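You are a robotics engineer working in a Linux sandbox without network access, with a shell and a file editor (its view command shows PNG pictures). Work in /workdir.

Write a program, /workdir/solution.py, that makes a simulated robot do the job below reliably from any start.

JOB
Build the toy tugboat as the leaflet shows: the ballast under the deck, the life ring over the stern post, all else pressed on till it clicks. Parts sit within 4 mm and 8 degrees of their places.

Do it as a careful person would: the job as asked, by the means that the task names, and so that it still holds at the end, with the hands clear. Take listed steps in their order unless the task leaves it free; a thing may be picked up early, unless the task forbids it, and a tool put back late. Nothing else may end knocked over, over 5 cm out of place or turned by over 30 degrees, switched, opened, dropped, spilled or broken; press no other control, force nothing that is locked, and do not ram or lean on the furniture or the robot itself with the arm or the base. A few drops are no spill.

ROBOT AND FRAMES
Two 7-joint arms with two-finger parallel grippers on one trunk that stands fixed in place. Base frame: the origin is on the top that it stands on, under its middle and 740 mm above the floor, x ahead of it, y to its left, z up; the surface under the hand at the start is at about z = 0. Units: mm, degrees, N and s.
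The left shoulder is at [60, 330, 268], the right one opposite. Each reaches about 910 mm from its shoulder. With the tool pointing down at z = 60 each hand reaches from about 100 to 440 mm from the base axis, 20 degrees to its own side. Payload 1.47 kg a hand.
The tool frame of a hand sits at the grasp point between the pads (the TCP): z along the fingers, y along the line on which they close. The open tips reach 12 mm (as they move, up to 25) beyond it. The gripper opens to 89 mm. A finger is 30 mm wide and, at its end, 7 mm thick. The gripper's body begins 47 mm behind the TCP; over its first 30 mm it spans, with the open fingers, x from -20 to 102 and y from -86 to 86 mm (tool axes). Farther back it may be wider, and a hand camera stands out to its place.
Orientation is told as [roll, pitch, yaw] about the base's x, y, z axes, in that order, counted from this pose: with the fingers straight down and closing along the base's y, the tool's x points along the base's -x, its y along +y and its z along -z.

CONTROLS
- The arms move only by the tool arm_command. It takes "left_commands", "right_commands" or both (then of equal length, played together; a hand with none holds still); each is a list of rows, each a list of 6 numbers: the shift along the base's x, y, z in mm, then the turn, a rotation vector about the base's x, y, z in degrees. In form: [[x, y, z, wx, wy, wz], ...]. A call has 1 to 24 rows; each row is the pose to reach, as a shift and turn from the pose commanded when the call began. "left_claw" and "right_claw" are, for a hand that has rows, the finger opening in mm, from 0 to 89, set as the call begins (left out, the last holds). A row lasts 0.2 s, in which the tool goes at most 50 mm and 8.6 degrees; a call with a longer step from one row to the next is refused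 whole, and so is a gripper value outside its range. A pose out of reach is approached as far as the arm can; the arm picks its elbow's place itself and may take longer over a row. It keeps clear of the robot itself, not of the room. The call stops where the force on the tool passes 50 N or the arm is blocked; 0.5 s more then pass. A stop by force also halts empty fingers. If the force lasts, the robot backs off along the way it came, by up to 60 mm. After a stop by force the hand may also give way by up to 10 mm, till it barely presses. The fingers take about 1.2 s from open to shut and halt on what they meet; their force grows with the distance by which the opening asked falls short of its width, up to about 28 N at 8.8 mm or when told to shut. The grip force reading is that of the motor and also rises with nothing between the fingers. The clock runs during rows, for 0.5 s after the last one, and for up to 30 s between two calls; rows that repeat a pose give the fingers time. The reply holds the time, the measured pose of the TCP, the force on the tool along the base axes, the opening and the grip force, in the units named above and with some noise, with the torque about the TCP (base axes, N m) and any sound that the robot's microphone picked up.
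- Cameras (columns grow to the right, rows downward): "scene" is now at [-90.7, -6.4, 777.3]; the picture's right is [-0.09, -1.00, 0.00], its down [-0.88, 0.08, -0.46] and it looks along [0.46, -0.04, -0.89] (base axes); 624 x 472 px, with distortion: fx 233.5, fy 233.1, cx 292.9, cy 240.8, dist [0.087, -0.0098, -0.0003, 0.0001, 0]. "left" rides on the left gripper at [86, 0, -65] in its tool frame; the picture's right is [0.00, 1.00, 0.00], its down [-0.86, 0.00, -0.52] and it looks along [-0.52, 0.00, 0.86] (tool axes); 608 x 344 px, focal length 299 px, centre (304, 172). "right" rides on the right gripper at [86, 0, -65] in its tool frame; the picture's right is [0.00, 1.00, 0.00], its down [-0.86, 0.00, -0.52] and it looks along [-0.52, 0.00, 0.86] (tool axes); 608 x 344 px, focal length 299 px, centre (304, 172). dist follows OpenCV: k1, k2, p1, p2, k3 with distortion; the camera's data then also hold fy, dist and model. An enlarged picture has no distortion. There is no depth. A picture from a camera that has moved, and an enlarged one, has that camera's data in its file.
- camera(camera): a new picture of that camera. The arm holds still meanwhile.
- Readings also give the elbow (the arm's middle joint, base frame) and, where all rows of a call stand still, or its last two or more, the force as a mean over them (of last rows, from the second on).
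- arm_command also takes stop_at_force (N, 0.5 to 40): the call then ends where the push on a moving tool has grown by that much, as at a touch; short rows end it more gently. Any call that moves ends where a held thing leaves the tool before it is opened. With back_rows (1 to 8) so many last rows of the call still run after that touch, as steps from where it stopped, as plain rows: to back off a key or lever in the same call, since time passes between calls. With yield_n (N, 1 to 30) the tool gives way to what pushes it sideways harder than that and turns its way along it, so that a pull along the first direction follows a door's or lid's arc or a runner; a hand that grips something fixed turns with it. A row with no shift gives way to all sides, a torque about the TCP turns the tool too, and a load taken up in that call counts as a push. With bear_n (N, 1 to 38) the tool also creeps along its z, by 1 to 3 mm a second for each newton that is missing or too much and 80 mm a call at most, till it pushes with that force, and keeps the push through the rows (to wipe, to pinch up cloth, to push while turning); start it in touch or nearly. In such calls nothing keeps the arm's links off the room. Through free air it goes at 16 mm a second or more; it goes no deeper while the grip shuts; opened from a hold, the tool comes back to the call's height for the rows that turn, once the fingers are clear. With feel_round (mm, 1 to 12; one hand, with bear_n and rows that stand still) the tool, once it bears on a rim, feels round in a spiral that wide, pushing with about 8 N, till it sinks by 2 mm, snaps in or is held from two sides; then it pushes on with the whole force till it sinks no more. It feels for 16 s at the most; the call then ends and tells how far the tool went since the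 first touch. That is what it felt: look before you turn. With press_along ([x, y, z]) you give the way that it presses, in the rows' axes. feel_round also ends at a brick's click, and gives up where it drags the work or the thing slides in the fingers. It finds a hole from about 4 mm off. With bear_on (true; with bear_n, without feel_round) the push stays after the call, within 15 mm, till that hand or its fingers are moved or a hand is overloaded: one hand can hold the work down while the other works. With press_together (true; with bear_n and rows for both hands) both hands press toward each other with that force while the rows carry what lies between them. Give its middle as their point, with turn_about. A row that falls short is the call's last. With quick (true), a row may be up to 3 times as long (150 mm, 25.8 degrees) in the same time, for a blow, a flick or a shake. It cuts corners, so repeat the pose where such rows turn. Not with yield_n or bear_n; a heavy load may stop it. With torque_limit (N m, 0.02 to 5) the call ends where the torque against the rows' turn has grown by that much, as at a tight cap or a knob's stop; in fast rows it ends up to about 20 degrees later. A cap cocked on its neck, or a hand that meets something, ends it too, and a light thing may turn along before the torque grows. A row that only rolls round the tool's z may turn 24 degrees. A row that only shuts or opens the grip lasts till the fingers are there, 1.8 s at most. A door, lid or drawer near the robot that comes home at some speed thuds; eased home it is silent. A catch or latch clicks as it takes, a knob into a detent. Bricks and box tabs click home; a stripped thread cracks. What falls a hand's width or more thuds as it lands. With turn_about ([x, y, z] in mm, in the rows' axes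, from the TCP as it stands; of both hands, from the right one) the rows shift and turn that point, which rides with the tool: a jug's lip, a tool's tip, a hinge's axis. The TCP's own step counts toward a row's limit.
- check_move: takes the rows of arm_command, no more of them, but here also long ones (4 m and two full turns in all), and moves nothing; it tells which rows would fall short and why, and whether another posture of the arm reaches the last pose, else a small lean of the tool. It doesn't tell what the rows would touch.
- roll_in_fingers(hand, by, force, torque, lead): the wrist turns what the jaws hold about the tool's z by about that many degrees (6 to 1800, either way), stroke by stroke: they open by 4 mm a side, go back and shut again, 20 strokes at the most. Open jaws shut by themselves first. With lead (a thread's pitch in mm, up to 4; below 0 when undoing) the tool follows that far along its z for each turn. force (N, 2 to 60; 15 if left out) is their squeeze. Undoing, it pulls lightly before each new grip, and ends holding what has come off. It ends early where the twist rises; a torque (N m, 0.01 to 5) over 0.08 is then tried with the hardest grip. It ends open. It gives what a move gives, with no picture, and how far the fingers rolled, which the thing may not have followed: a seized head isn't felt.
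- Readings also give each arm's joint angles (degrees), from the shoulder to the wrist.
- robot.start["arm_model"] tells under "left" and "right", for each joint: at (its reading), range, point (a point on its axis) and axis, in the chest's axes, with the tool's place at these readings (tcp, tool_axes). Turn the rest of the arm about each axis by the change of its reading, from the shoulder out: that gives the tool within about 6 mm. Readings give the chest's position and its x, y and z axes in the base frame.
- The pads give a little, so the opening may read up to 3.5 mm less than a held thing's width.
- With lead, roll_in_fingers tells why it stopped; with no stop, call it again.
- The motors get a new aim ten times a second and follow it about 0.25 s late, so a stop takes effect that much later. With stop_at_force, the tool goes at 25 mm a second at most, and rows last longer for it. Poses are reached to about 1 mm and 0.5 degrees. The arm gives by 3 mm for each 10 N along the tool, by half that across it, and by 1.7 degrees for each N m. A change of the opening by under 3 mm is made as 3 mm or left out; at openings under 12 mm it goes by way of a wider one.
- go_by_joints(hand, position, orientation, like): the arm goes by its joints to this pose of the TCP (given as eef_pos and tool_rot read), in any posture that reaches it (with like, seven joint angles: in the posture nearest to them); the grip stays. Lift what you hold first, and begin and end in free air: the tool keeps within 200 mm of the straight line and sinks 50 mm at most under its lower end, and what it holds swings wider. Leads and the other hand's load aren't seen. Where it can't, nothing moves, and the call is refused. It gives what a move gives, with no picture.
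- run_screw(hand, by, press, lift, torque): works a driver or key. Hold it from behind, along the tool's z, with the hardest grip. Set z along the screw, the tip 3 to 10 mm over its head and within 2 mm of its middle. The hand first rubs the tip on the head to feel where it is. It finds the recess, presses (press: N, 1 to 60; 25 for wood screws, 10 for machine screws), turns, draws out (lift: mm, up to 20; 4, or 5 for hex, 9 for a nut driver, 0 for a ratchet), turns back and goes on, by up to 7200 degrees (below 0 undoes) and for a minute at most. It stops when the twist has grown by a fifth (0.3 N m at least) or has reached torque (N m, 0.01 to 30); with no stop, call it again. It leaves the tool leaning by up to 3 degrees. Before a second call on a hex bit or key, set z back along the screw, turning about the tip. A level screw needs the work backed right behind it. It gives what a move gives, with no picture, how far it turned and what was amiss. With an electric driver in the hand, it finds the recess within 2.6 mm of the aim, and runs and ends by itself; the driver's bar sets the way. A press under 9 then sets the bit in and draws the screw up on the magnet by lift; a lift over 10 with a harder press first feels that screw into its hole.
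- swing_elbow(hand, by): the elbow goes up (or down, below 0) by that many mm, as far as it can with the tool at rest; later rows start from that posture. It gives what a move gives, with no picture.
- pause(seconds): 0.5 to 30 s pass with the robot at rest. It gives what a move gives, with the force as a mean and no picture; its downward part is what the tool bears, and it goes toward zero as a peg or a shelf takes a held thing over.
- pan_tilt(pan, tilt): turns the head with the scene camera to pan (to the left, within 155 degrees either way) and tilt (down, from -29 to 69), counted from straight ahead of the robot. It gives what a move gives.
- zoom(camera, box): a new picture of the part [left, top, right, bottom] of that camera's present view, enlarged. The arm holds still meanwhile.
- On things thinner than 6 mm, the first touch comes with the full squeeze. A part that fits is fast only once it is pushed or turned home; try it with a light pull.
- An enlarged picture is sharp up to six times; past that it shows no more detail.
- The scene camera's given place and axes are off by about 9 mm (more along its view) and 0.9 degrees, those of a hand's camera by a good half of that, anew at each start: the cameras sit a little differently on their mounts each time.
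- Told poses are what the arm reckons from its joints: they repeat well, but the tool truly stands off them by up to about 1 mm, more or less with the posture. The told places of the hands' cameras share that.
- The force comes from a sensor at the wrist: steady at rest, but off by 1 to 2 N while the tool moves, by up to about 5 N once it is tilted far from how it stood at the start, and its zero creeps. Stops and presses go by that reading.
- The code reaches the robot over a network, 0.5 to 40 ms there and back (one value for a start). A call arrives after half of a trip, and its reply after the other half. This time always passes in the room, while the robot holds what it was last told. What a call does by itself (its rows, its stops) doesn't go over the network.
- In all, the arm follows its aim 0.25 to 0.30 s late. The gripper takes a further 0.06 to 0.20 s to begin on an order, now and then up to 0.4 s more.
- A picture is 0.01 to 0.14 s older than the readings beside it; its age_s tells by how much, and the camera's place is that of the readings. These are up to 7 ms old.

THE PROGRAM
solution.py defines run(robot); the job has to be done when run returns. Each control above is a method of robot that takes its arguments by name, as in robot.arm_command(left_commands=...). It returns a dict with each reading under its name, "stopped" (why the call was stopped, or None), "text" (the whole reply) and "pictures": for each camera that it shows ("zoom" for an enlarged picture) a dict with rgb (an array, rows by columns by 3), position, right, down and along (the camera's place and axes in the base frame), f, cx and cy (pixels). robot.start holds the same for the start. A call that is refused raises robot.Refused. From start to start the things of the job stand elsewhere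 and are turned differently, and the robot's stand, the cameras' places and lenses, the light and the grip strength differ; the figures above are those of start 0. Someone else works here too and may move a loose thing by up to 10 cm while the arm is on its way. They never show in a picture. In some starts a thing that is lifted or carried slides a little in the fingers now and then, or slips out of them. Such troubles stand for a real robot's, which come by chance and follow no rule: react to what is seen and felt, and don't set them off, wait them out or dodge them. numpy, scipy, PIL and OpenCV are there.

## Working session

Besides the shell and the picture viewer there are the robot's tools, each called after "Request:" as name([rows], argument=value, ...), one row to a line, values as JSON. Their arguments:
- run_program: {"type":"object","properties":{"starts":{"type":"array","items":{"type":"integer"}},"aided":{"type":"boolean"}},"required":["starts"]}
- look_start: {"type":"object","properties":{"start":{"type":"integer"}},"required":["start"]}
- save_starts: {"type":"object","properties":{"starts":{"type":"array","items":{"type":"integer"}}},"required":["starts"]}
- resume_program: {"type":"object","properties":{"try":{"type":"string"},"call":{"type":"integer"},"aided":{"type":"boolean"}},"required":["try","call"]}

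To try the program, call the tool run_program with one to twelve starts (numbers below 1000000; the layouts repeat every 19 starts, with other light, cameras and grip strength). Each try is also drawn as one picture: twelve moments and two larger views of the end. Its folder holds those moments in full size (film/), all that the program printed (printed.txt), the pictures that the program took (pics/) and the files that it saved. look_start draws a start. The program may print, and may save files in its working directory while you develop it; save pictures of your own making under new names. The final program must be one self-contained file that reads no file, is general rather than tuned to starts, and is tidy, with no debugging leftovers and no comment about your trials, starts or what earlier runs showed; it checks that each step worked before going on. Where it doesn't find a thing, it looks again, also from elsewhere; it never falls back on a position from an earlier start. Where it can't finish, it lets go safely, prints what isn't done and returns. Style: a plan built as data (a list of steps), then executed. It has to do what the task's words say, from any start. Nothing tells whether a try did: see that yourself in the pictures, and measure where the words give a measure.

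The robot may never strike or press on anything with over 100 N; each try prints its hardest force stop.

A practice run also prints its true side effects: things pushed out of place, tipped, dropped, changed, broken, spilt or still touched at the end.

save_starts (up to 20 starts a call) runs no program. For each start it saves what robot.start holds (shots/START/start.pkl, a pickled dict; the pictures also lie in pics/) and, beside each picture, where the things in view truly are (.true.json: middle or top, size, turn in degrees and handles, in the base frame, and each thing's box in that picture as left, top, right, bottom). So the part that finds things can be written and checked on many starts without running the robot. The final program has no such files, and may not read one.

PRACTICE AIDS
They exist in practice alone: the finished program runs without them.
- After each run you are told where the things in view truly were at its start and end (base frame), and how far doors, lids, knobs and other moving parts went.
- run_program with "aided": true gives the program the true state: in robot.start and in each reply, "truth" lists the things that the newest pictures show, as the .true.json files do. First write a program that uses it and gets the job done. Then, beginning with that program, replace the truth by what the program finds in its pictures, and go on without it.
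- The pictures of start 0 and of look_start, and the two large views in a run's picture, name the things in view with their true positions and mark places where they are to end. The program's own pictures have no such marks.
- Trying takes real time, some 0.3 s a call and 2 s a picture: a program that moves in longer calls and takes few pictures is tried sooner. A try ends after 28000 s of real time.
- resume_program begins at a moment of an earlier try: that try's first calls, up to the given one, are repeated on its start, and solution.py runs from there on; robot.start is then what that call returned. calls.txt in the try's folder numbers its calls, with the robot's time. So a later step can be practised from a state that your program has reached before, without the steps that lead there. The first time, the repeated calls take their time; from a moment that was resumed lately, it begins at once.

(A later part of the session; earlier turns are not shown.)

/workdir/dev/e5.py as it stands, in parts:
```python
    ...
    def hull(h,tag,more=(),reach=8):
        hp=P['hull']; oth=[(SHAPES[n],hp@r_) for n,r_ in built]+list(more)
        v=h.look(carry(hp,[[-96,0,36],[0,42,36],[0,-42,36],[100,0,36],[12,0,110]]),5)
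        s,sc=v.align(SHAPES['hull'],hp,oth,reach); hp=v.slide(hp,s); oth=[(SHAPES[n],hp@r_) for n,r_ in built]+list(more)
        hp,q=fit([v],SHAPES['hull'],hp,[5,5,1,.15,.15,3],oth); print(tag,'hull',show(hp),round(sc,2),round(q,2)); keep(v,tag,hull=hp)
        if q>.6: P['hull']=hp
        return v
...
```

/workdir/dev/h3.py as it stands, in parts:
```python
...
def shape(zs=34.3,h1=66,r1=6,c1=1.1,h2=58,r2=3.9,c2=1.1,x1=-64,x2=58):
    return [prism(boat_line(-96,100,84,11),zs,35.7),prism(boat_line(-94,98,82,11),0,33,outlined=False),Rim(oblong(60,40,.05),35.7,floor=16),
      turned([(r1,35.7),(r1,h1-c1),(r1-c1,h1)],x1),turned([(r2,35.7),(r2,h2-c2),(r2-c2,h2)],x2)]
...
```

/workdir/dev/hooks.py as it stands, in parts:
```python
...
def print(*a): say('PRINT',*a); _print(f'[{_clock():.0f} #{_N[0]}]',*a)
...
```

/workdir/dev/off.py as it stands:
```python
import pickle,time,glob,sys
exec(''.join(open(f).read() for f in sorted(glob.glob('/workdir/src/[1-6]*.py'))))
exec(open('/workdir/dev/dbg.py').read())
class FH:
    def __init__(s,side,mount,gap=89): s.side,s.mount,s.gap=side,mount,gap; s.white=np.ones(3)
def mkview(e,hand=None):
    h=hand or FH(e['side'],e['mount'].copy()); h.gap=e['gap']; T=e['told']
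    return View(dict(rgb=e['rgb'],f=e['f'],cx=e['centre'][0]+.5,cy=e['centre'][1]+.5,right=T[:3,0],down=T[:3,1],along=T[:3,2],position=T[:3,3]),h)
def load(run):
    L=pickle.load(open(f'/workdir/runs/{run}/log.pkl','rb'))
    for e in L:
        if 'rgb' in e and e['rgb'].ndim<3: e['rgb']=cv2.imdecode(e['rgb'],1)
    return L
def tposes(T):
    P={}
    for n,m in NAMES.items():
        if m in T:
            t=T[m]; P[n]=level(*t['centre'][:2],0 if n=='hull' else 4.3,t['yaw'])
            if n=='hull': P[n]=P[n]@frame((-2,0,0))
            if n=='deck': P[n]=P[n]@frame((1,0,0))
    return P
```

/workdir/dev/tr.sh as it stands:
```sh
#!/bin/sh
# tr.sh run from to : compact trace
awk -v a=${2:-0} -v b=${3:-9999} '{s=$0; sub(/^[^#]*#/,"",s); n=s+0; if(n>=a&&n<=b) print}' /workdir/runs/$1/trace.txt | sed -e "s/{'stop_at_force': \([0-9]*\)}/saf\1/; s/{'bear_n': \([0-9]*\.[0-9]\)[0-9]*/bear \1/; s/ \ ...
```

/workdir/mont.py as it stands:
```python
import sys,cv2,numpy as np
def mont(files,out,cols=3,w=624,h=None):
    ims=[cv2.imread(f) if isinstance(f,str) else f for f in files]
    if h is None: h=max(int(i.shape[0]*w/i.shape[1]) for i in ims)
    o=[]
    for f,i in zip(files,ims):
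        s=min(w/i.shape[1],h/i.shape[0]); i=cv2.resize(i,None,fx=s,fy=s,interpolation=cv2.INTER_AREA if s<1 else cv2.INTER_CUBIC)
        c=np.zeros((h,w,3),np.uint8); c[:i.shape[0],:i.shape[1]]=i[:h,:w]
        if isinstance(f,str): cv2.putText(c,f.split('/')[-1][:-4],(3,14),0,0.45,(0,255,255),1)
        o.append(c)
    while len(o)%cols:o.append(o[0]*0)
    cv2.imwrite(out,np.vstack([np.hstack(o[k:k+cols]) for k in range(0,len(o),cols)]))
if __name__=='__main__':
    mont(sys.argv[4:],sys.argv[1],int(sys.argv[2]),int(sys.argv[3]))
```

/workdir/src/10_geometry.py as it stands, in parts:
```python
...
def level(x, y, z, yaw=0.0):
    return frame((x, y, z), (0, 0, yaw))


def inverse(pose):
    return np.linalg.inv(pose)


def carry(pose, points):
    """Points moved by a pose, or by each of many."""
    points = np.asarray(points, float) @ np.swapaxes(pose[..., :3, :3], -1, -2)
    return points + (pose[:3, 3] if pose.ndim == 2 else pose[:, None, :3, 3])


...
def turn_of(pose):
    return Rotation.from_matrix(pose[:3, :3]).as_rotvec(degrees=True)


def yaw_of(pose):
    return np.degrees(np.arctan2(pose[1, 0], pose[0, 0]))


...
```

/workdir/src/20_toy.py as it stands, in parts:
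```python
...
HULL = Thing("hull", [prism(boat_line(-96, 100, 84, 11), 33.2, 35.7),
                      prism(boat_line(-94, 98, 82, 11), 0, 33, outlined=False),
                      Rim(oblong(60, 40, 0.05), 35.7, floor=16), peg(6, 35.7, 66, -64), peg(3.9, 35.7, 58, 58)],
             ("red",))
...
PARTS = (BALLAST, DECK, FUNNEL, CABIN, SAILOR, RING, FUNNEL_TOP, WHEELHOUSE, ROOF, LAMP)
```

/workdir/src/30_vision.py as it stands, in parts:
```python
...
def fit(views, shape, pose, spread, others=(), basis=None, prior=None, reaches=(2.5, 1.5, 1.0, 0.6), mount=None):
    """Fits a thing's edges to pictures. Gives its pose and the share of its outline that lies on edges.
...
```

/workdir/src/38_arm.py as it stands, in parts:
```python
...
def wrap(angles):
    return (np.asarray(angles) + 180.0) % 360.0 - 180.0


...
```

```bash
cd /workdir && sed -e 's/  */ /g; s/\[ /[/g; s/ \]/]/g' runs/015_start12/printed.txt | head -42 | cut -c1-330
```

```text
reply clock: 157.5
left_eef_pos: [351.0, 197.3, 138.4]
left_tool_rot: [0.1, 0.0, 152.7]
left_force: [-0.3, -0.3, -0.1]
left_mean force: [-0.25, -0.35, -0.15]
left_torque: [0.04, -0.04, -0.01]
left_finger_gap: 24.0
left_grasp_force: 27.5
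left_joint angles: [27.5, -22.1, -3.1, 154.5, -1.4, 47.6, -1.7]
left_elbow: [6.9, 361.1, 559.0]
right_eef_pos: [126.9, -705.0, 349.4]
right_tool_rot: [0.0, 0.1, 100.3]
right_force: [-0.4, -0.1, -0.4]
right_mean force: [-0.24, -0.3, -0.23]
right_torque: [0.0, -0.06, -0.01]
right_finger_gap: 88.8
right_grasp_force: 0.0
right_joint angles: [-156.4, 68.2, 129.5, 110.4, -52.4, 115.0, 50.2]
right_elbow: [-162.0, -471.1, 408.0]
chest position: [-0.0, -0.2, 268.1]
chest axes: [[1.0, 0.0, 0.0], [0.0, 1.0, 0.0], [0.0, 0.0, 1.0]]
(0, 0) pos [0.03 0.19 0.29] [-0.1 0.37 -0.21] [0.7 -0.05 -0.11] [-0.6 0.06 0.09] | stop [-0.7 0.07 9.69] [-0.1 0.4 0.3] [0.05 -0.01 0.] | +1.5 [-0.47 0.07 9.79] [-0.7 0.6 2.8] [0.01 -0.05 0.] idle [-0.1 0. 0.1] [0.01 -0.01 0.]
(-0.5, 0) pos [-0.14 0.2 0.19] [0.44 0.23 0.59] [-0.47 -0.65 -0.71] [0.31 0.19 0.19] | stop [-0.25 0.29 9.09] [0.1 0.5 0.1] [0.06 -0.04 0.] | +1.5 [-0.39 0.24 8.29] [0.1 0. 0.1] [0.01 -0.03 0.] idle [-0.1 -0. 0.7] [-0. 0.01 0.]
(-1, 0) pos [0.54 0.1 -0.01] [0.4 0.06 -0.11] [-0.36 0.34 -0.21] [0.14 0.42 0.09] | free [-0.8 -0.12 6.59] [-0.3 0.3 0.1] [0.03 0.04 -0.01] idle [0. 0.4 -0.1] [0.07 0.01 0.]
(-1.5, 0) pos [0.36 -0.11 -0.31] [-0.17 0.39 -0.31] [-0.93 0. 0.59] [0.71 -0.3 -0.81] | free [-0.89 -0.3 6.09] [0. 0.2 -0.1] [0.03 -0.01 0.] idle [-0.3 0.4 0.] [0.05 0.04 -0.01]
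(-2, 0) pos [0.72 -0.16 -0.7] [-0.84 -0.13 0.2] [0.86 -0.11 0.5] [-0.07 0.7 -0.6] | stop [-2.09 -0.22 9.79] [0.5 0.5 0.6] [0.07 0.02 0.] | +1.5 [-2.08 0.22 9.49] [0.5 0.2 2.5] [0.05 0.04 -0.01] idle [-0.1 0.5 0.3] [0.08 0. -0.01]
(-2.5, 0) pos [0.11 0.08 -0.4] | free [-2.63 0.26 6.49] [0. 0.3 0.] [0.04 -0. -0.01] idle [-0.1 0.3 -0.1] [0.04 0.01 0.]
(-3, 0) pos [-0.69 -0.26 -0.7] [0.31 0.59 0.8] [0.79 -0. 0.4] [-0.64 0.05 -0.9] | stop [-3.2 0.02 9.49] [-0. 0.4 -0.1] [0.05 -0.01 0.] | +1.5 [-3.79 -0.47 8.59] [-0. 1.3 0.1] [0.07 -0.04 0.] idle [0.1 0.3 0.1] [0.04 -0.03 -0.01]
(-3.5, 0) pos [0.66 -0.13 0.3] [-1.17 0.25 0.] [0.98 0.27 0.] [-0.41 -0.25 -0.1] | free [-3.94 -0.09 5.39] [0.1 0.5 0.] [0.09 -0. -0.01] idle [0.1 0.2 -0.2] [0.03 -0.03 0.]
(0.5, 0) pos [0.51 -0.1 -0.61] [-0.56 0.46 0.59] [0.19 -0.27 0.19] [0.02 -0.18 -0.01] | stop [1.24 0.32 11.59] [0.1 0.8 0.8] [0.1 -0.04 0.] | +1.5 [1.07 0.86 11.59] [1.1 -0.2 2.9] [0.12 -0.03 -0.02] idle [0. 0.4 -0.2] [0.06 -0.01 -0.01]
(1, 0) pos [0.28 -0.23 0.38] [-0.43 0.58 -0.62] [0.45 -0.33 0.08] [0.5 -0.24 0.18] | stop [1.06 0.64 11.69] [0.4 0.6 0.3] [0.09 -0.05 -0.01] | +1.5 [1.29 0.64 11.59] [-0.5 0.5 2.7] [0.05 -0.05 0.] idle [0.4 0.6 0.3] [0.08 -0.06 -0.01]
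(1.5, 0) pos [0.49 -0.16 -0.22] [0.45 -0.02 -0.32] [-0.44 0.22 0.58] [0.3 -0.74 -0.62] | stop [2.12 -0.58 11.59] [-0.1 0.5 0.7] [0.09 -0.01 0.] | +1.5 [2.34 -0.59 11.49] [-0.5 0.5 2.6] [0.05 -0.07 0.01] idle [-0. 0.4 0.1] [0.05 0.02 -0.01]
(2, 0) pos [0.03 -0.73 0.48] [0.4 0.64 -0.72] [-0.59 -0.19 0.18] [-0. 0.29 0.28] | stop [2.09 0.22 11.69] [0.3 0.5 0.3] [0.07 -0.04 0.] | +1.5 [2.22 0.27 11.69] [-0.8 0.4 2.8] [0.06 -0.03 0.] idle [0.1 0.2 -0.2] [0.03 -0.01 -0.01]
(-1, -2) pos [0.29 0.54 -0.5] [-0.35 -0.25 0.5] [0.29 0.32 0.3] [-0.53 -0.39 -0.8] | stop [-0.81 -2.33 11.49] [0.3 0.3 0.8] [0.04 -0.04 0.] | +1.5 [-0.68 -2.29 11.49] [-0.6 0.4 3.] [0.04 -0.08 0.] idle [0.3 0.1 0.1] [0.01 -0.05 -0.01]
(-1, -1.5) pos [-0.34 -0.09 -0.3] [-0.11 -0.08 0.9] | stop [-0.4 -1.76 11.49] [-0.1 0.4 0.6] [0.05 -0.01 -0.01] | +1.5 [-0.04 -1.72 11.49] [-0.3 0.4 3.] [0.03 -0.07 0.] idle [0.2 0.1 0.2] [0. -0.04 -0.01]
(-1, -1) pos [-0.15 -0.01 -0.4] [-0.11 -0.14 -0.4] | stop [-1.02 -1.21 11.49] [-0.2 0.2 0.7] [0.04 0. 0.] | +1.5 [-0.8 -1.21 11.39] [-0.6 0.8 2.8] [0.09 -0.04 0.] idle [0.4 1.2 0.1] [0.17 -0.06 0.]
(-1, -0.5) pos [0.09 0.84 0.59] [0.15 -0.78 -0.81] [-0.54 0.26 0.39] [-0.23 -0.01 0.59] | stop [-0.78 -0.32 11.59] [0.1 0.3 0.8] [0.06 -0.01 0.] | +1.5 [-0.7 -0.36 11.59] [-0.7 0.4 3.2] [0.05 -0.08 0.] idle [-0.1 0.4 0.4] [0.06 0.01 0.]
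(-1, 0.5) pos [0.24 0.77 -0.51] [-0.23 -1.01 0.49] [0.01 0.32 -0.51] [-0.39 0.42 0.39] | stop [-0.77 0.57 11.39] [-0.2 0.5 1.] [0.07 -0.01 0.] | +1.5 [-0.6 0.48 11.39] [-1.1 0.6 3.] [0.07 -0.02 0.01] idle [-0. 0.6 0.4] [0.08 0. -0.01]
(-1, 1) pos [-0.52 0.1 -0.11] [-0.66 0.06 -0.31] [0.95 0.13 0.49] [0.05 -0.75 0.49] | stop [-0.91 0.53 11.69] [0.1 0.5 0.9] [0.07 -0. 0.01] | +1.5 [-0.77 0.58 11.69] [-0.8 0.7 3.1] [0.08 -0.06 0.01] idle [-0.1 0.5 0.4] [0.07 0.01 0.]
(-1, 1.5) pos [-0.02 0.35 -0.42] [-0.38 -0.13 0.68] [0.73 0.07 -0.82] [-0.92 0.15 0.48] | stop [-1.43 1.48 11.49] [-0.1 0.3 0.9] [0.04 0.03 0.01] | +1.5 [-1.3 1.52 11.39] [-1.2 0.2 3.3] [0.02 -0.02 0.01] idle [0.1 0.2 0.3] [0.03 -0.01 -0.01]
(-1, 2) pos [-0.19 0.17 0.38] [0.78 -0.78 0.28] [-0.02 0.3 -0.62] [0.12 0.35 0.38] | stop [-0.75 2.14 11.59] [-0.2 0.2 0.8] [0.04 0.03 0.] | +1.5 [-0.53 2.14 11.59] [-0.6 0.1 2.9] [0.01 -0.04 0.01] idle [-0.2 0.3 0.2] [0.04 0.02 0.]
[0.34 1.83 0.06 0. 0. -1.9]
```

```bash
cd /workdir && dev/tr.sh 014_start12 0 57 | grep " at \|calib" ; dev/tr.sh 014_start16 0 60 | grep " at r\|calib";dev/tr.sh 014_start16 204 217 | grep " at "; dev/tr.sh 014_start1 0 57 | grep "calib"; dev/tr.sh 014_start0 0 57 | grep "calib\| at r"; python3 - <<'E'
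import pickle
for s in (0,1,12,16):
    st=pickle.load(open(f'/workdir/shots/{s}/start.pkl','rb')); print(s,st['left_eef_pos'],st['left_joint angles'],st['right_eef_pos'],st['right_joint angles'], st['pictures']['left']['f'])
E
```

```text
[3.6 #2] at left [380 80 350 -0 -0 0.] [-28 -27 -40 116 -17 86 16.]
[12.8 #6] at right [380 -80 351 -0 0 0.] [-67 -19 -10 116 -4 83 4.]
[15.1 #8] at left [270 30 400 -0 -25 -0.] [-11 -61 -9 140 -13 76 13.]
[17.4 #11] at left [470 -5 400 -0 -25 0.] [10 -21 -4 118 -2 57 1.]
[20.8 #14] at left [330 -55 400 0 -25 -0.] [38 -49 10 136 12 68 -11.]
[23.9 #17] at left [249 -15 400 0 -25 0.] [16 -64 -0 142 -1 78 1.]
[27.8 #20] at left [380 80 350 -0 -0 -0.] [-18 -31 -46 115 -22 88 20.]
[30.1 #22] at right [270 -30 400 0 -25 -0.] [-43 -61 6 141 9 75 -10.]
[33.2 #25] at right [469 5 401 0 -25 -0.] [-30 -24 28 118 16 59 -12.]
[36.7 #28] at right [331 55 399 0 -25 -0.] [5 -57 26 134 34 79 -31.]
[39.7 #31] at right [250 15 401 -0 -25 0.] [-14 -67 11 141 20 82 -21.]
[47.4 #34] at right [638 61 174 -0 -0 -0.] [29 47 52 74 -36 76 19.]
[51.9 #37] at right [622 60 172 -104 0 -0.] [34 38 36 81 -22 69 116.]
[59.1 #41] at right [621 62 173 104 -0 0.] [20 54 69 78 -50 81 -78.]
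[59.1 #42] calibrate right [362.29 226.78 0 63.99 0.22] 0.98 [-2.51 -1.95 2.85 -0.12 0.14 -0.39] ([363, 228, 33], 63, 0)
[67.8 #45] at right [381 -80 350 0 -0 0.] [-156 68 129 110 -52 115 50.]
[71.4 #47] at left [332 -19 177 -0 -0 0.] [26 -24 -7 148 -4 55 3.]
[75.0 #50] at left [316 -21 179 -103 0 0.] [46 -30 -24 151 -14 58 -91.]
[82.2 #54] at left [316 -17 178 103 -0 0.] [4 -28 12 151 6 56 98.]
[82.2 #55] calibrate left [363.61 225.54 -0.04 62.63 0.15] 0.94 [-4.11 -1.61 -7.38 -0.15 -0.76 0] ([363, 228, 33], 63, 0)
[17.4 #7] at right [380 -80 350 -0 0 0.] [-74 -19 -5 116 -2 83 2.]
[34.9 #23] at right [270 -30 400 0 -25 0.] [-49 -61 8 140 13 77 -14.]
[38.2 #26] at right [470 5 400 -0 -25 -0.] [-39 -26 34 118 21 60 -15.]
[41.5 #29] at right [331 55 400 0 -25 0.] [-1 -60 28 133 39 82 -35.]
[44.6 #32] at right [249 15 399 0 -25 -0.] [-19 -68 13 141 23 83 -25.]
[51.0 #35] at right [443 71 170 -0 -0 -0.] [-22 -36 85 126 40 65 -30.]
[54.6 #38] at right [426 69 169 -103 -0 0.] [-26 -57 78 127 57 80 61.]
[61.9 #42] at right [427 73 170 103 -0 -0.] [-1 -13 71 131 16 54 -116.]
[61.9 #43] calibrate right [194.01 73.5 -0.03 -107.65 0.12] 0.94 [-2.51 1.89 -3.12 -0.23 1.02 -0.85] ([192, 73, 33], -108, 0)
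[70.5 #47] at right [380 -80 351 0 -0 0.] [-91 -19 9 116 3 83 -3.]
[88.3 #57] calibrate left [192.34 75.38 -0.11 -108.85 0.11] 0.97 [0.48 5.61 -12.47 -0.35 0 0.28] ([192, 73, 33], -108, 0)
[222.9 #207] at right [628 78 95 -63 7 0.] [-67 -59 119 76 55 79 35.]
[234.2 #216] at right [369 72 143 -1 7 0.] [-69 8 142 138 -6 56 6.]
[59.2 #42] calibrate right [385.69 198.12 0 -93.36 0.09] 0.93 [0.02 -1.96 -5.44 0.1 0.39 -0.18] ([384, 196, 33], -94, 0)
[84.5 #55] calibrate left [383.94 197.8 0.02 -92.82 0.14] 0.98 [-0.48 3.02 5.13 -0.13 -0.06 -0.82] ([384, 196, 33], -94, 0)
[3.6 #2] at right [380 -80 350 -0 -0 0.] [-70 -19 -8 116 -3 83 3.]
[30.1 #22] at right [270 -30 400 0 -25 -0.] [-45 -61 7 141 10 75 -10.]
[33.4 #25] at right [469 5 400 -0 -25 0.] [-32 -24 30 118 17 59 -13.]
[36.8 #28] at right [331 55 401 0 -25 -1.] [4 -58 26 133 35 79 -32.]
[39.8 #31] at right [250 15 400 -0 -25 0.] [-15 -67 12 141 21 82 -22.]
[46.5 #34] at right [320 61 174 0 -0 0.] [3 -44 53 149 37 66 -32.]
[50.1 #37] at right [305 59 174 -103 0 -0.] [-13 -64 60 149 52 82 58.]
[57.2 #41] at right [304 64 174 103 -0 0.] [29 -35 33 153 21 59 -121.]
[57.2 #42] calibrate right [208.36 -56.86 -0.01 -85.51 0.09] 0.97 [-4.08 -2.07 -4.2 -0.14 0.07 0.2] ([209, -58, 33], -85, 0)
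[66.2 #45] at right [378 -80 350 0 0 -0.] [-64 -20 -13 116 -5 83 4.]
[85.0 #56] calibrate left [209.58 -56.62 -0.04 -84.9 0.06] 0.98 [-1.77 0.93 -0.65 -0.18 0.55 0.19] ([209, -58, 33], -85, 0)
0 [457.8, -65.1, 252.4] [40.4, 16.9, 5.2, 91.4, -1.6, 71.7, -134.1] [75.6, -730.0, 321.1] [-85.2, -15.3, -2.2, 117.4, -0.6, 77.9, 92.8] 298.6
1 [422.7, 481.9, 319.3] [-54.6, -19.1, 27.0, 119.0, 8.8, 78.3, 149.3] [462.5, -20.3, 294.7] [27.0, 5.7, 11.2, 99.3, -1.1, 75.1, -141.5] 298.6
12 [384.6, 422.5, 332.9] [-38.9, -29.2, 17.5, 125.6, 8.5, 82.5, 155.3] [545.2, 8.9, 261.8] [16.1, 25.3, 24.9, 80.2, -10.6, 76.8, -138.6] 298.6
16 [392.3, 244.9, 321.4] [81.7, -45.1, -45.9, 124.8, -30.7, 90.1, -134.5] [496.7, -64.2, 263.1] [7.7, 7.4, 25.2, 103.0, -3.4, 70.3, -146.2] 298.6
```

```bash
cd /workdir && ls runs/014_start1/pics | tail -5; ls runs/00[2-5]_start*/pics | head -40 | tr '\n' ' '; python3 mont.py /tmp/m.png 3 600 runs/014_start1/{187_locate*,325_seat*,162_locate*,262_locate*,247*,280_seat*}.jpg runs/014_start12/{198_locate*,159_seat*}.jpg runs/014_start16/{209_locate*,236*,168_seat*}.jpg 2>&1 | tail -1
```

```text
355_zoom.png
356_zoom.json
356_zoom.png
363_zoom.json
363_zoom.png
runs/002_start1/pics: 000_left.json 000_left.png 000_right.json 000_right.png 000_scene.json 000_scene.png  runs/003_start2/pics: 000_left.json 000_left.png 000_right.json 000_right.png 000_scene.json 000_scene.png  runs/004_start1/pics: 000_left.json 000_left.png 000_right.json 000_right.png 000_scene.json 000_scene.png 001_zoom.json 001_zoom.png 002_zoom.json 002_zoom.png 003_zoom.json 003_zoom.png 004_zoom.json 004_zoom.png 005_zoom.json 005_zoom.png 006_zoom.json 006_zoom.png 007_zoom.json 007_zoom.png 008_zoom.json 008_zoom.png 009_zoom.json 
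```

View /tmp/m.png

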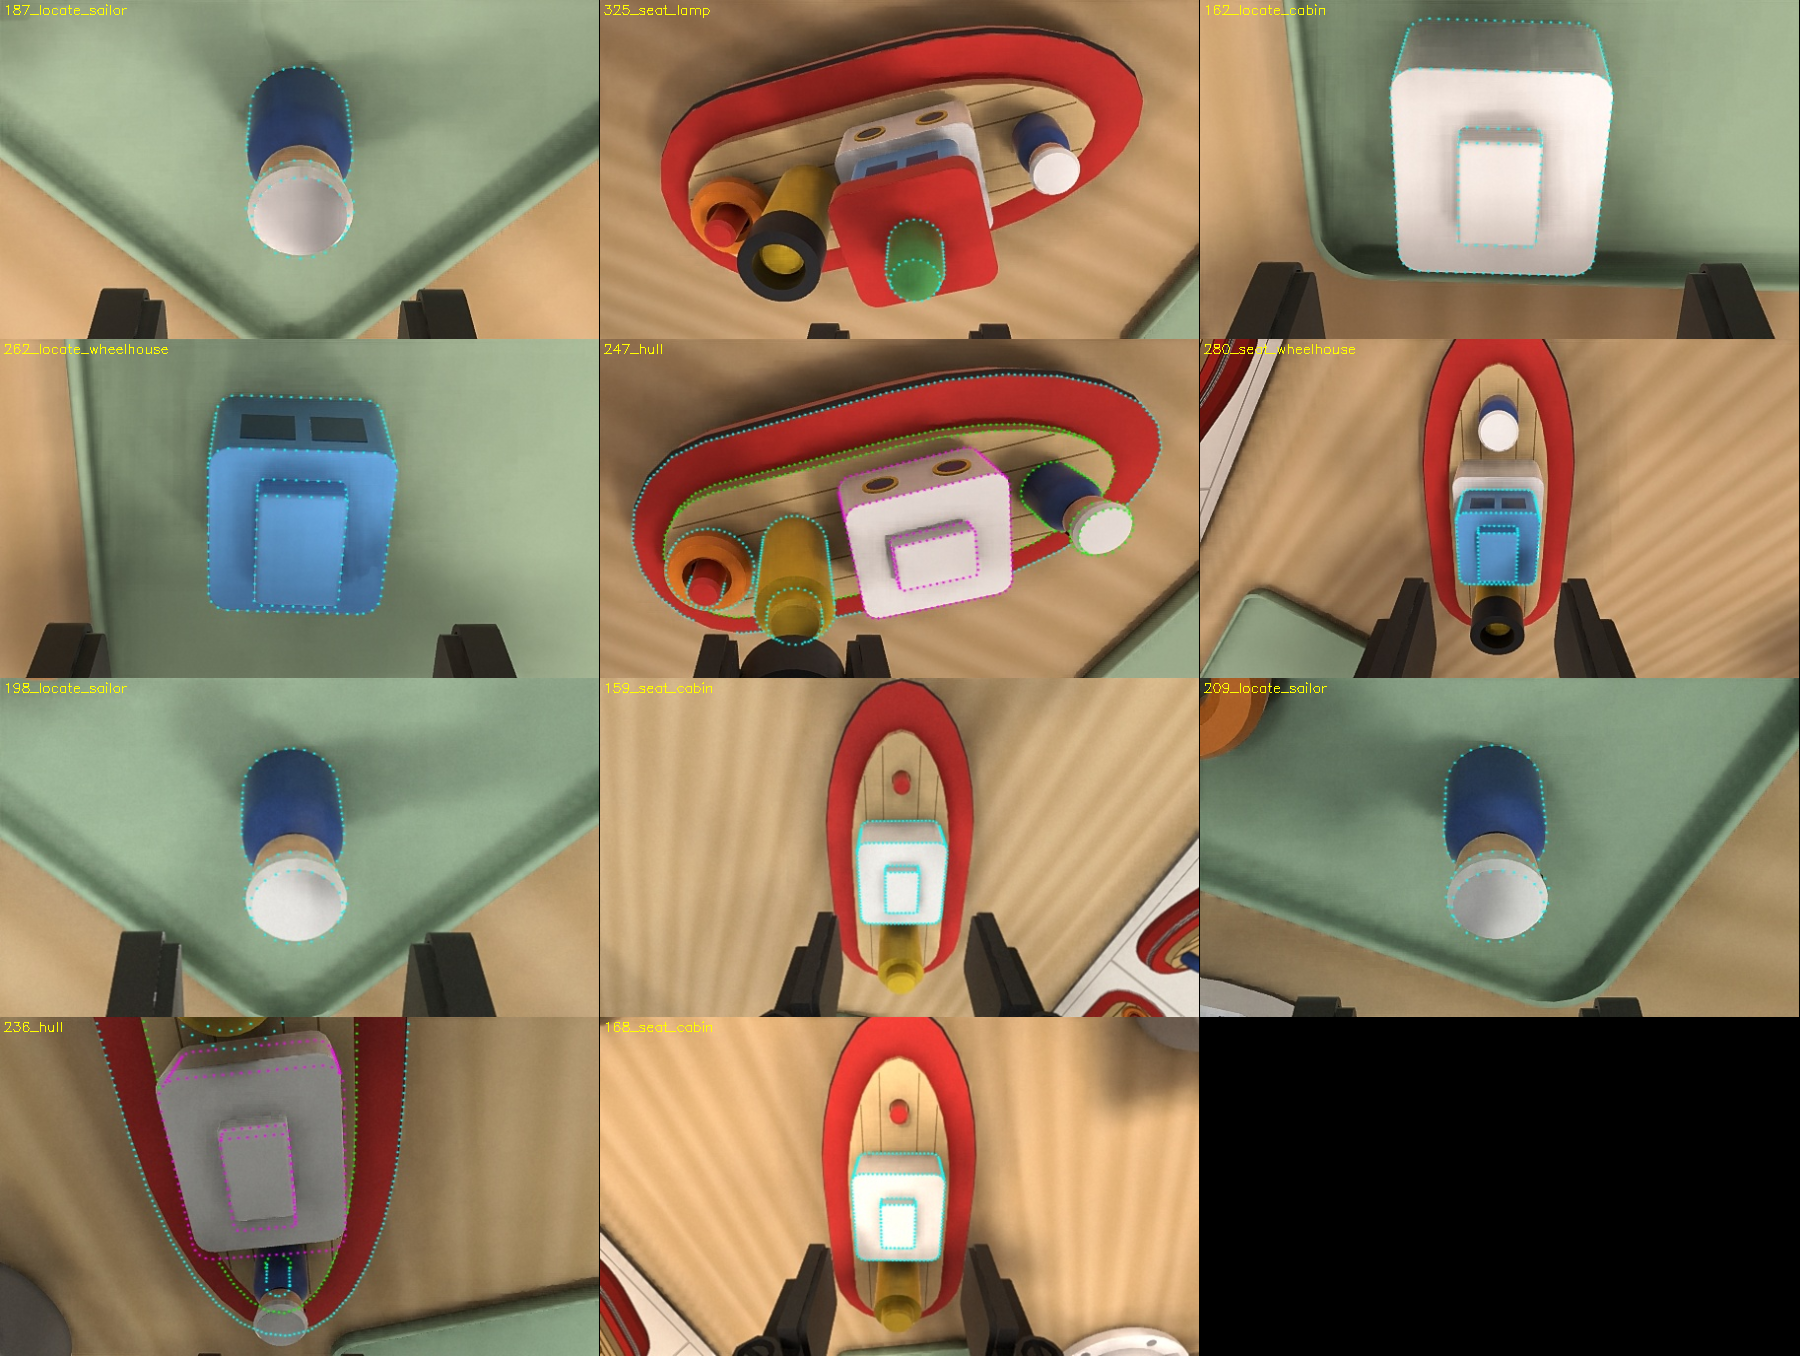

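```bash
cd /workdir && python3 mont.py /tmp/m2.png 4 400 runs/004_start1/pics/0*_zoom.png runs/005_start0/pics/0*_zoom.png; ls runs/004_start1/pics/*zoom.png runs/005_start0/pics/*zoom.png | wc -l; python3 -c "
import cv2;print(cv2.imread('/tmp/m2.png').shape)"
```

```text
14[ WARN:0@0.218] global loadsave.cpp:275 findDecoder imread_('runs/005_start0/pics/0*_zoom.png'): can't open/read file: check file path/integrity
Traceback (most recent call last):
  File "/workdir/mont.py", line 14, in <module>
    mont(sys.argv[4:],sys.argv[1],int(sys.argv[2]),int(sys.argv[3]))
    ~~~~^^^^^^^^^^^^^^^^^^^^^^^^^^^^^^^^^^^^^^^^^^^^^^^^^^^^^^^^^^^^
  File "/workdir/mont.py", line 4, in mont
    if h is None: h=max(int(i.shape[0]*w/i.shape[1]) for i in ims)
                    ~~~^^^^^^^^^^^^^^^^^^^^^^^^^^^^^^^^^^^^^^^^^^^
  File "/workdir/mont.py", line 4, in <genexpr>
    if h is None: h=max(int(i.shape[0]*w/i.shape[1]) for i in ims)
                            ^^^^^^^
AttributeError: 'NoneType' object has no attribute 'shape'
ls: cannot access 'runs/005_start0/pics/*zoom.png': No such file or directory
[ WARN:0@0.014] global loadsave.cpp:275 findDecoder imread_('/tmp/m2.png'): can't open/read file: check file path/integrity
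Traceback (most recent call last):
  File "<string>", line 2, in <module>
    import cv2;print(cv2.imread('/tmp/m2.png').shape)
                     ^^^^^^^^^^^^^^^^^^^^^^^^^^^^^^^
AttributeError: 'NoneType' object has no attribute 'shape'
```

```bash
cd /workdir && python3 mont.py /tmp/m2.png 4 440 runs/004_start1/pics/0*_zoom.png
```

```text
(no output)
```

View /tmp/m2.png

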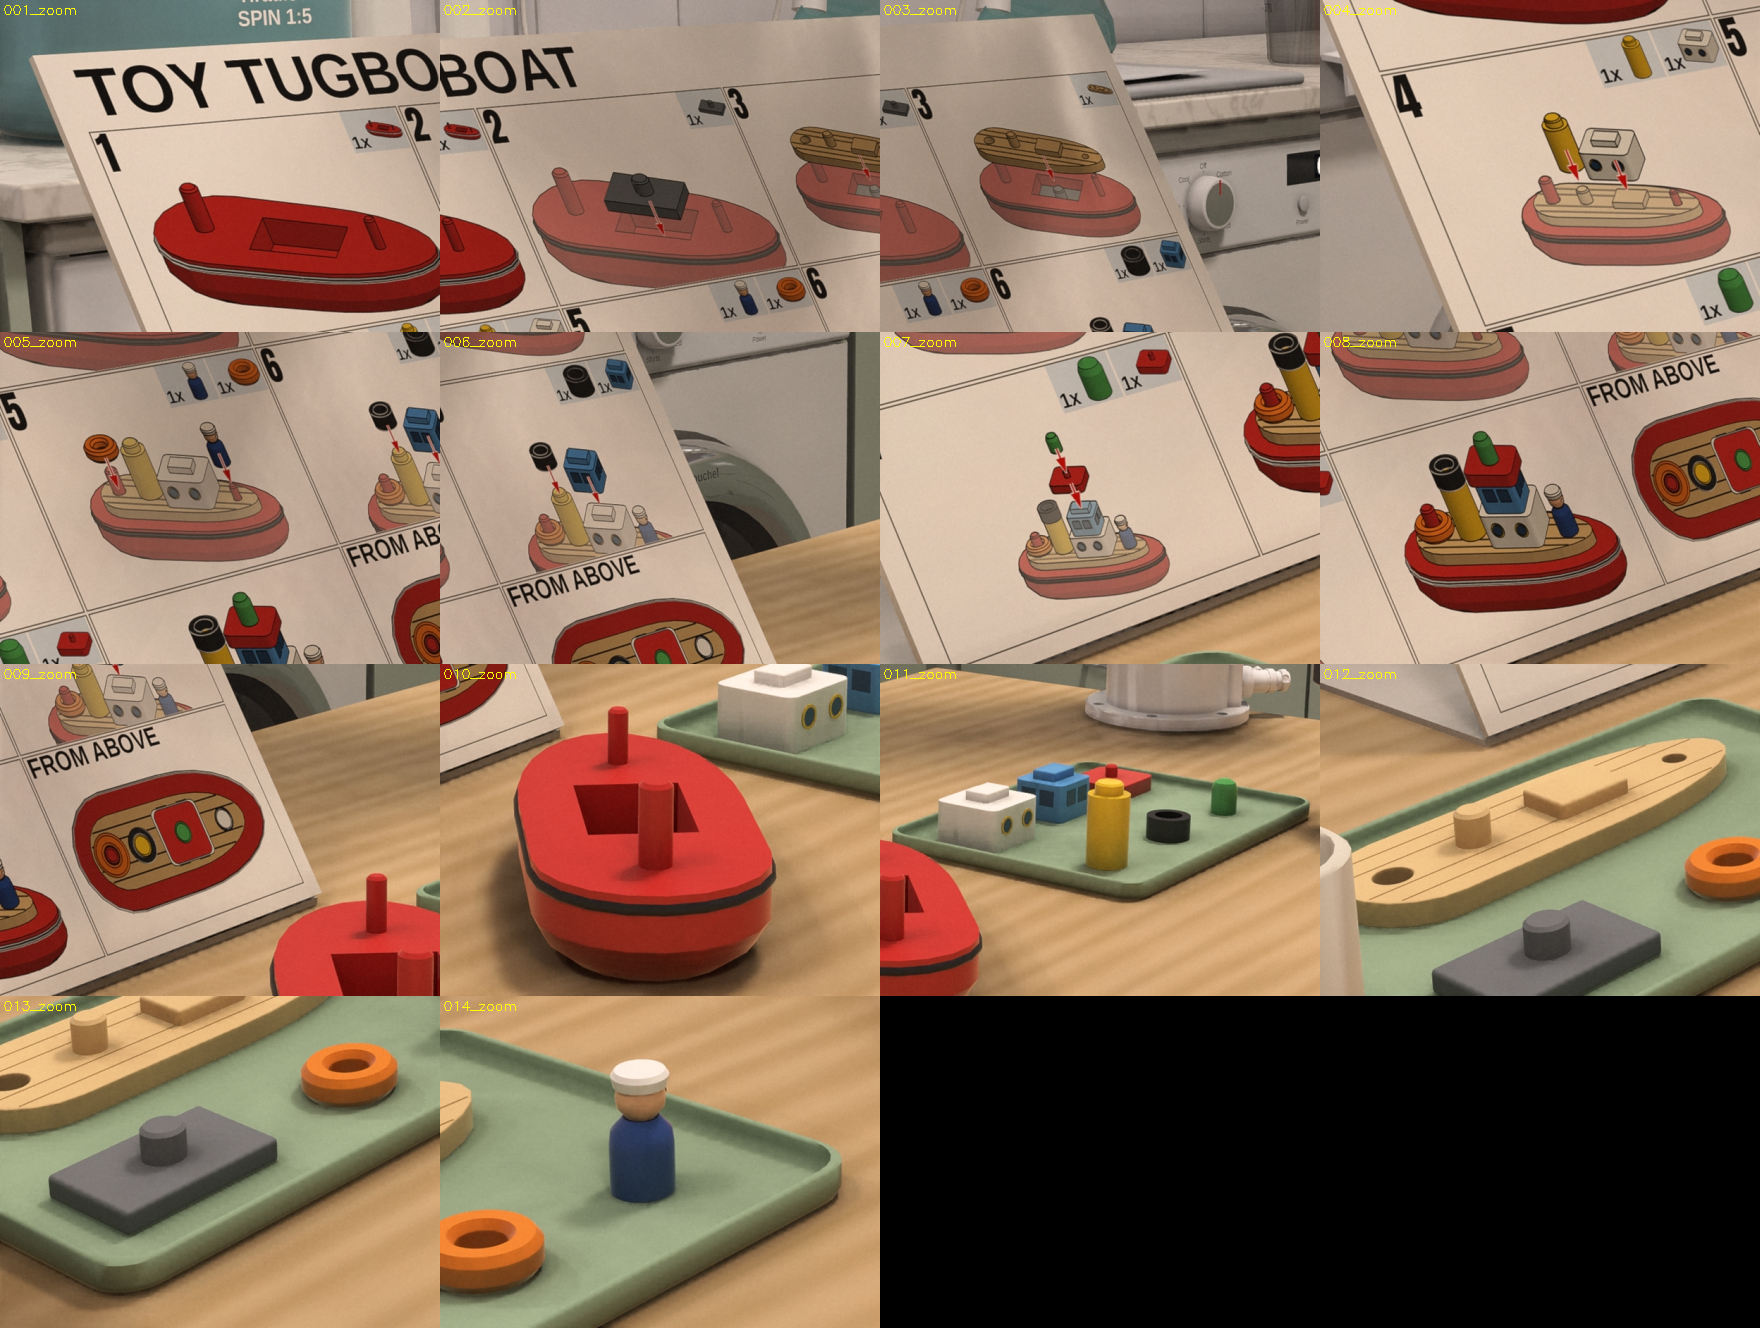

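```bash
cd /workdir && python3 - <<'E'
import cv2,numpy as np
o=[]
for f,(x,y) in (('005',(211,105)),('008',(235,168)),('006',(203,187)),('014',(200,95))):
    im=cv2.imread(f'runs/004_start1/pics/{f}_zoom.png'); s=im.shape[1]/440; r=int(22*s) if f!='014' else int(40*s)
    o.append(cv2.resize(im[int(y*s)-r:int(y*s)+r,int(x*s)-r:int(x*s)+r],(300,300),interpolation=cv2.INTER_CUBIC))
cv2.imwrite('/tmp/m.png',np.hstack(o))
E
```

```text
(no output)
```

View /tmp/m.png

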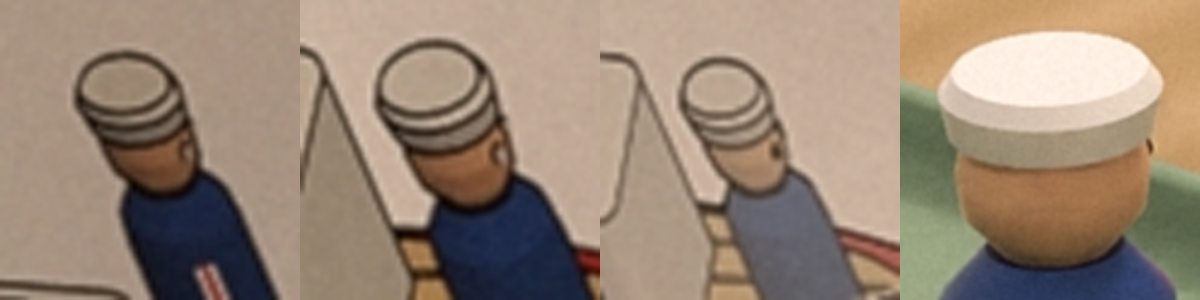

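```bash
cd /workdir && cat > dev/a2.py <<'E'
exec(open('/workdir/dev/off.py').read())
PN={p.name:p for p in PARTS}
for run in sys.argv[1:]:
    L=load(run)
    for k,e in enumerate(L[:-1]):
        if e['tag']!='hull' or not L[k+1]['tag'].startswith('slip'): continue
        v=mkview(e); hull=e['things'][0][1]; n=L[k+1]; part=PN[n['tag'][5:]]
        held=inverse(mkview(n).tool)@n['things'][0][1]
        others=[(PN[t].shape,p) for t,p in e['things'][1:]]+[(part.shape,v.tool@held)]
        seat=lambda h:carry(h,part.seat)
        p,q=fit([v],HULL.shape,hull,[5,5,5,3,3,5],others,reaches=(1.5,1,.6,.6))
        A=v.tool[:3,:3].T
        print(run[4:],e['side'][0],part.name.ljust(11),'cam az %4.0f'%wrap(yaw_of(v.tool)-yaw_of(hull)),'z %5.2f'%hull[2,3],'| free: seat shift (tool)',A@(seat(p)-seat(hull)),'seat z %5.2f'%(seat(p)[2]-part.seat[2]),'lean (tool)',(A@turn_of(p@inverse(level(0,0,0,yaw_of(p)))))[:2],round(q,2))
E
python3 dev/a2.py 014_start1 014_start12 014_start16
```

```text
start1 l ballast     cam az   89 z -0.19 | free: seat shift (tool) [-0.01 -0.03  0.01] seat z -0.20 lean (tool) [ 0.1  -0.04] 0.99
start1 l ballast     cam az   89 z -0.14 | free: seat shift (tool) [-0.02 -0.11  0.02] seat z -0.15 lean (tool) [ 0.39 -0.09] 0.98
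start1 l deck        cam az   -0 z  0.24 | free: seat shift (tool) [-0.02 -0.02  0.06] seat z  0.18 lean (tool) [ 0.13 -0.13] 0.99
start1 l funnel      cam az   75 z -0.09 | free: seat shift (tool) [ 0.02  0.06 -0.11] seat z  0.01 lean (tool) [0.17 0.02] 0.99
start1 l cabin       cam az   -1 z  0.75 | free: seat shift (tool) [ 0.22 -0.01  0.04] seat z  0.71 lean (tool) [ 0.08 -0.92] 0.98
start1 l sailor      cam az   -0 z  0.21 | free: seat shift (tool) [ 0.22  0.03 -0.24] seat z  0.45 lean (tool) [ 0.23 -1.8 ] 0.99
start1 l life ring   cam az   15 z  0.13 | free: seat shift (tool) [ 0.28  0.06 -0.3 ] seat z  0.43 lean (tool) [ 0.22 -0.31] 1.0
start1 l funnel top  cam az   75 z -0.25 | free: seat shift (tool) [-0.    0.27 -0.14] seat z -0.11 lean (tool) [0.23 0.05] 1.0
start1 l funnel top  cam az   75 z -0.22 | free: seat shift (tool) [-0.01  0.26 -0.14] seat z -0.07 lean (tool) [0.23 0.06] 1.0
start1 l wheelhouse  cam az   -1 z  1.06 | free: seat shift (tool) [ 0.77 -1.56  0.1 ] seat z  0.97 lean (tool) [-2.02 -0.87] 0.99
start1 l roof        cam az   -1 z  1.11 | free: seat shift (tool) [ 0.7   2.87 -0.09] seat z  1.18 lean (tool) [ 2.44 -0.55] 1.0
start1 l lamp        cam az   75 z -0.13 | free: seat shift (tool) [0.2  0.84 0.26] seat z -0.39 lean (tool) [ 0.48 -0.17] 1.0
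start12 l ballast     cam az  -91 z -0.34 | free: seat shift (tool) [ 0.02 -0.05 -0.01] seat z -0.33 lean (tool) [0.23 0.07] 1.0
start12 l deck        cam az    0 z -0.84 | free: seat shift (tool) [-0.04  0.05  0.07] seat z -0.91 lean (tool) [0.04 0.07] 0.98
start12 l funnel      cam az  -90 z -0.20 | free: seat shift (tool) [-0.04  0.13  0.21] seat z -0.41 lean (tool) [ 0.25 -0.12] 0.99
start12 l funnel      cam az  -90 z -0.50 | free: seat shift (tool) [-0.05  0.14  0.25] seat z -0.75 lean (tool) [ 0.29 -0.14] 1.0
start12 l cabin       cam az    0 z  0.85 | free: seat shift (tool) [ 0.16  0.01 -0.03] seat z  0.88 lean (tool) [-0.01 -0.79] 1.0
start12 l sailor      cam az    0 z  0.65 | free: seat shift (tool) [ 0.08 -0.01  0.44] seat z  0.22 lean (tool) [-0.13 -1.62] 0.98
start12 l sailor      cam az    0 z  0.60 | free: seat shift (tool) [ 0.06 -0.02  0.37] seat z  0.23 lean (tool) [-0.18 -1.5 ] 0.98
start16 l ballast     cam az  -76 z -0.13 | free: seat shift (tool) [-0.04  0.04  0.05] seat z -0.15 lean (tool) [-0.15 -0.17] 1.0
start16 l deck        cam az   -0 z -0.88 | free: seat shift (tool) [-0.03 -0.05  0.1 ] seat z -0.99 lean (tool) [-0.05 -0.18] 1.0
start16 l deck        cam az    1 z -0.40 | free: seat shift (tool) [-0.08  0.07  0.23] seat z -0.62 lean (tool) [-0.35  0.  ] 0.99
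start16 l funnel      cam az   45 z -0.27 | free: seat shift (tool) [ 0.07 -0.02  0.09] seat z -0.36 lean (tool) [-0.16 -0.36] 0.97
start16 l funnel      cam az   45 z -0.19 | free: seat shift (tool) [ 0.05 -0.05  0.12] seat z -0.31 lean (tool) [-0.21 -0.32] 0.99
start16 l cabin       cam az    1 z  1.09 | free: seat shift (tool) [ 0.2  -0.02 -0.02] seat z  1.11 lean (tool) [-0.12 -0.76] 0.99
start16 r sailor      cam az  179 z -0.01 | free: seat shift (tool) [ 0.33 -0.05 -0.38] seat z  0.33 lean (tool) [-0.19 -0.37] 1.0
start16 r sailor      cam az  180 z  0.19 | free: seat shift (tool) [ 0.37 -0.03 -0.43] seat z  0.57 lean (tool) [-0.13 -0.42] 1.0
```

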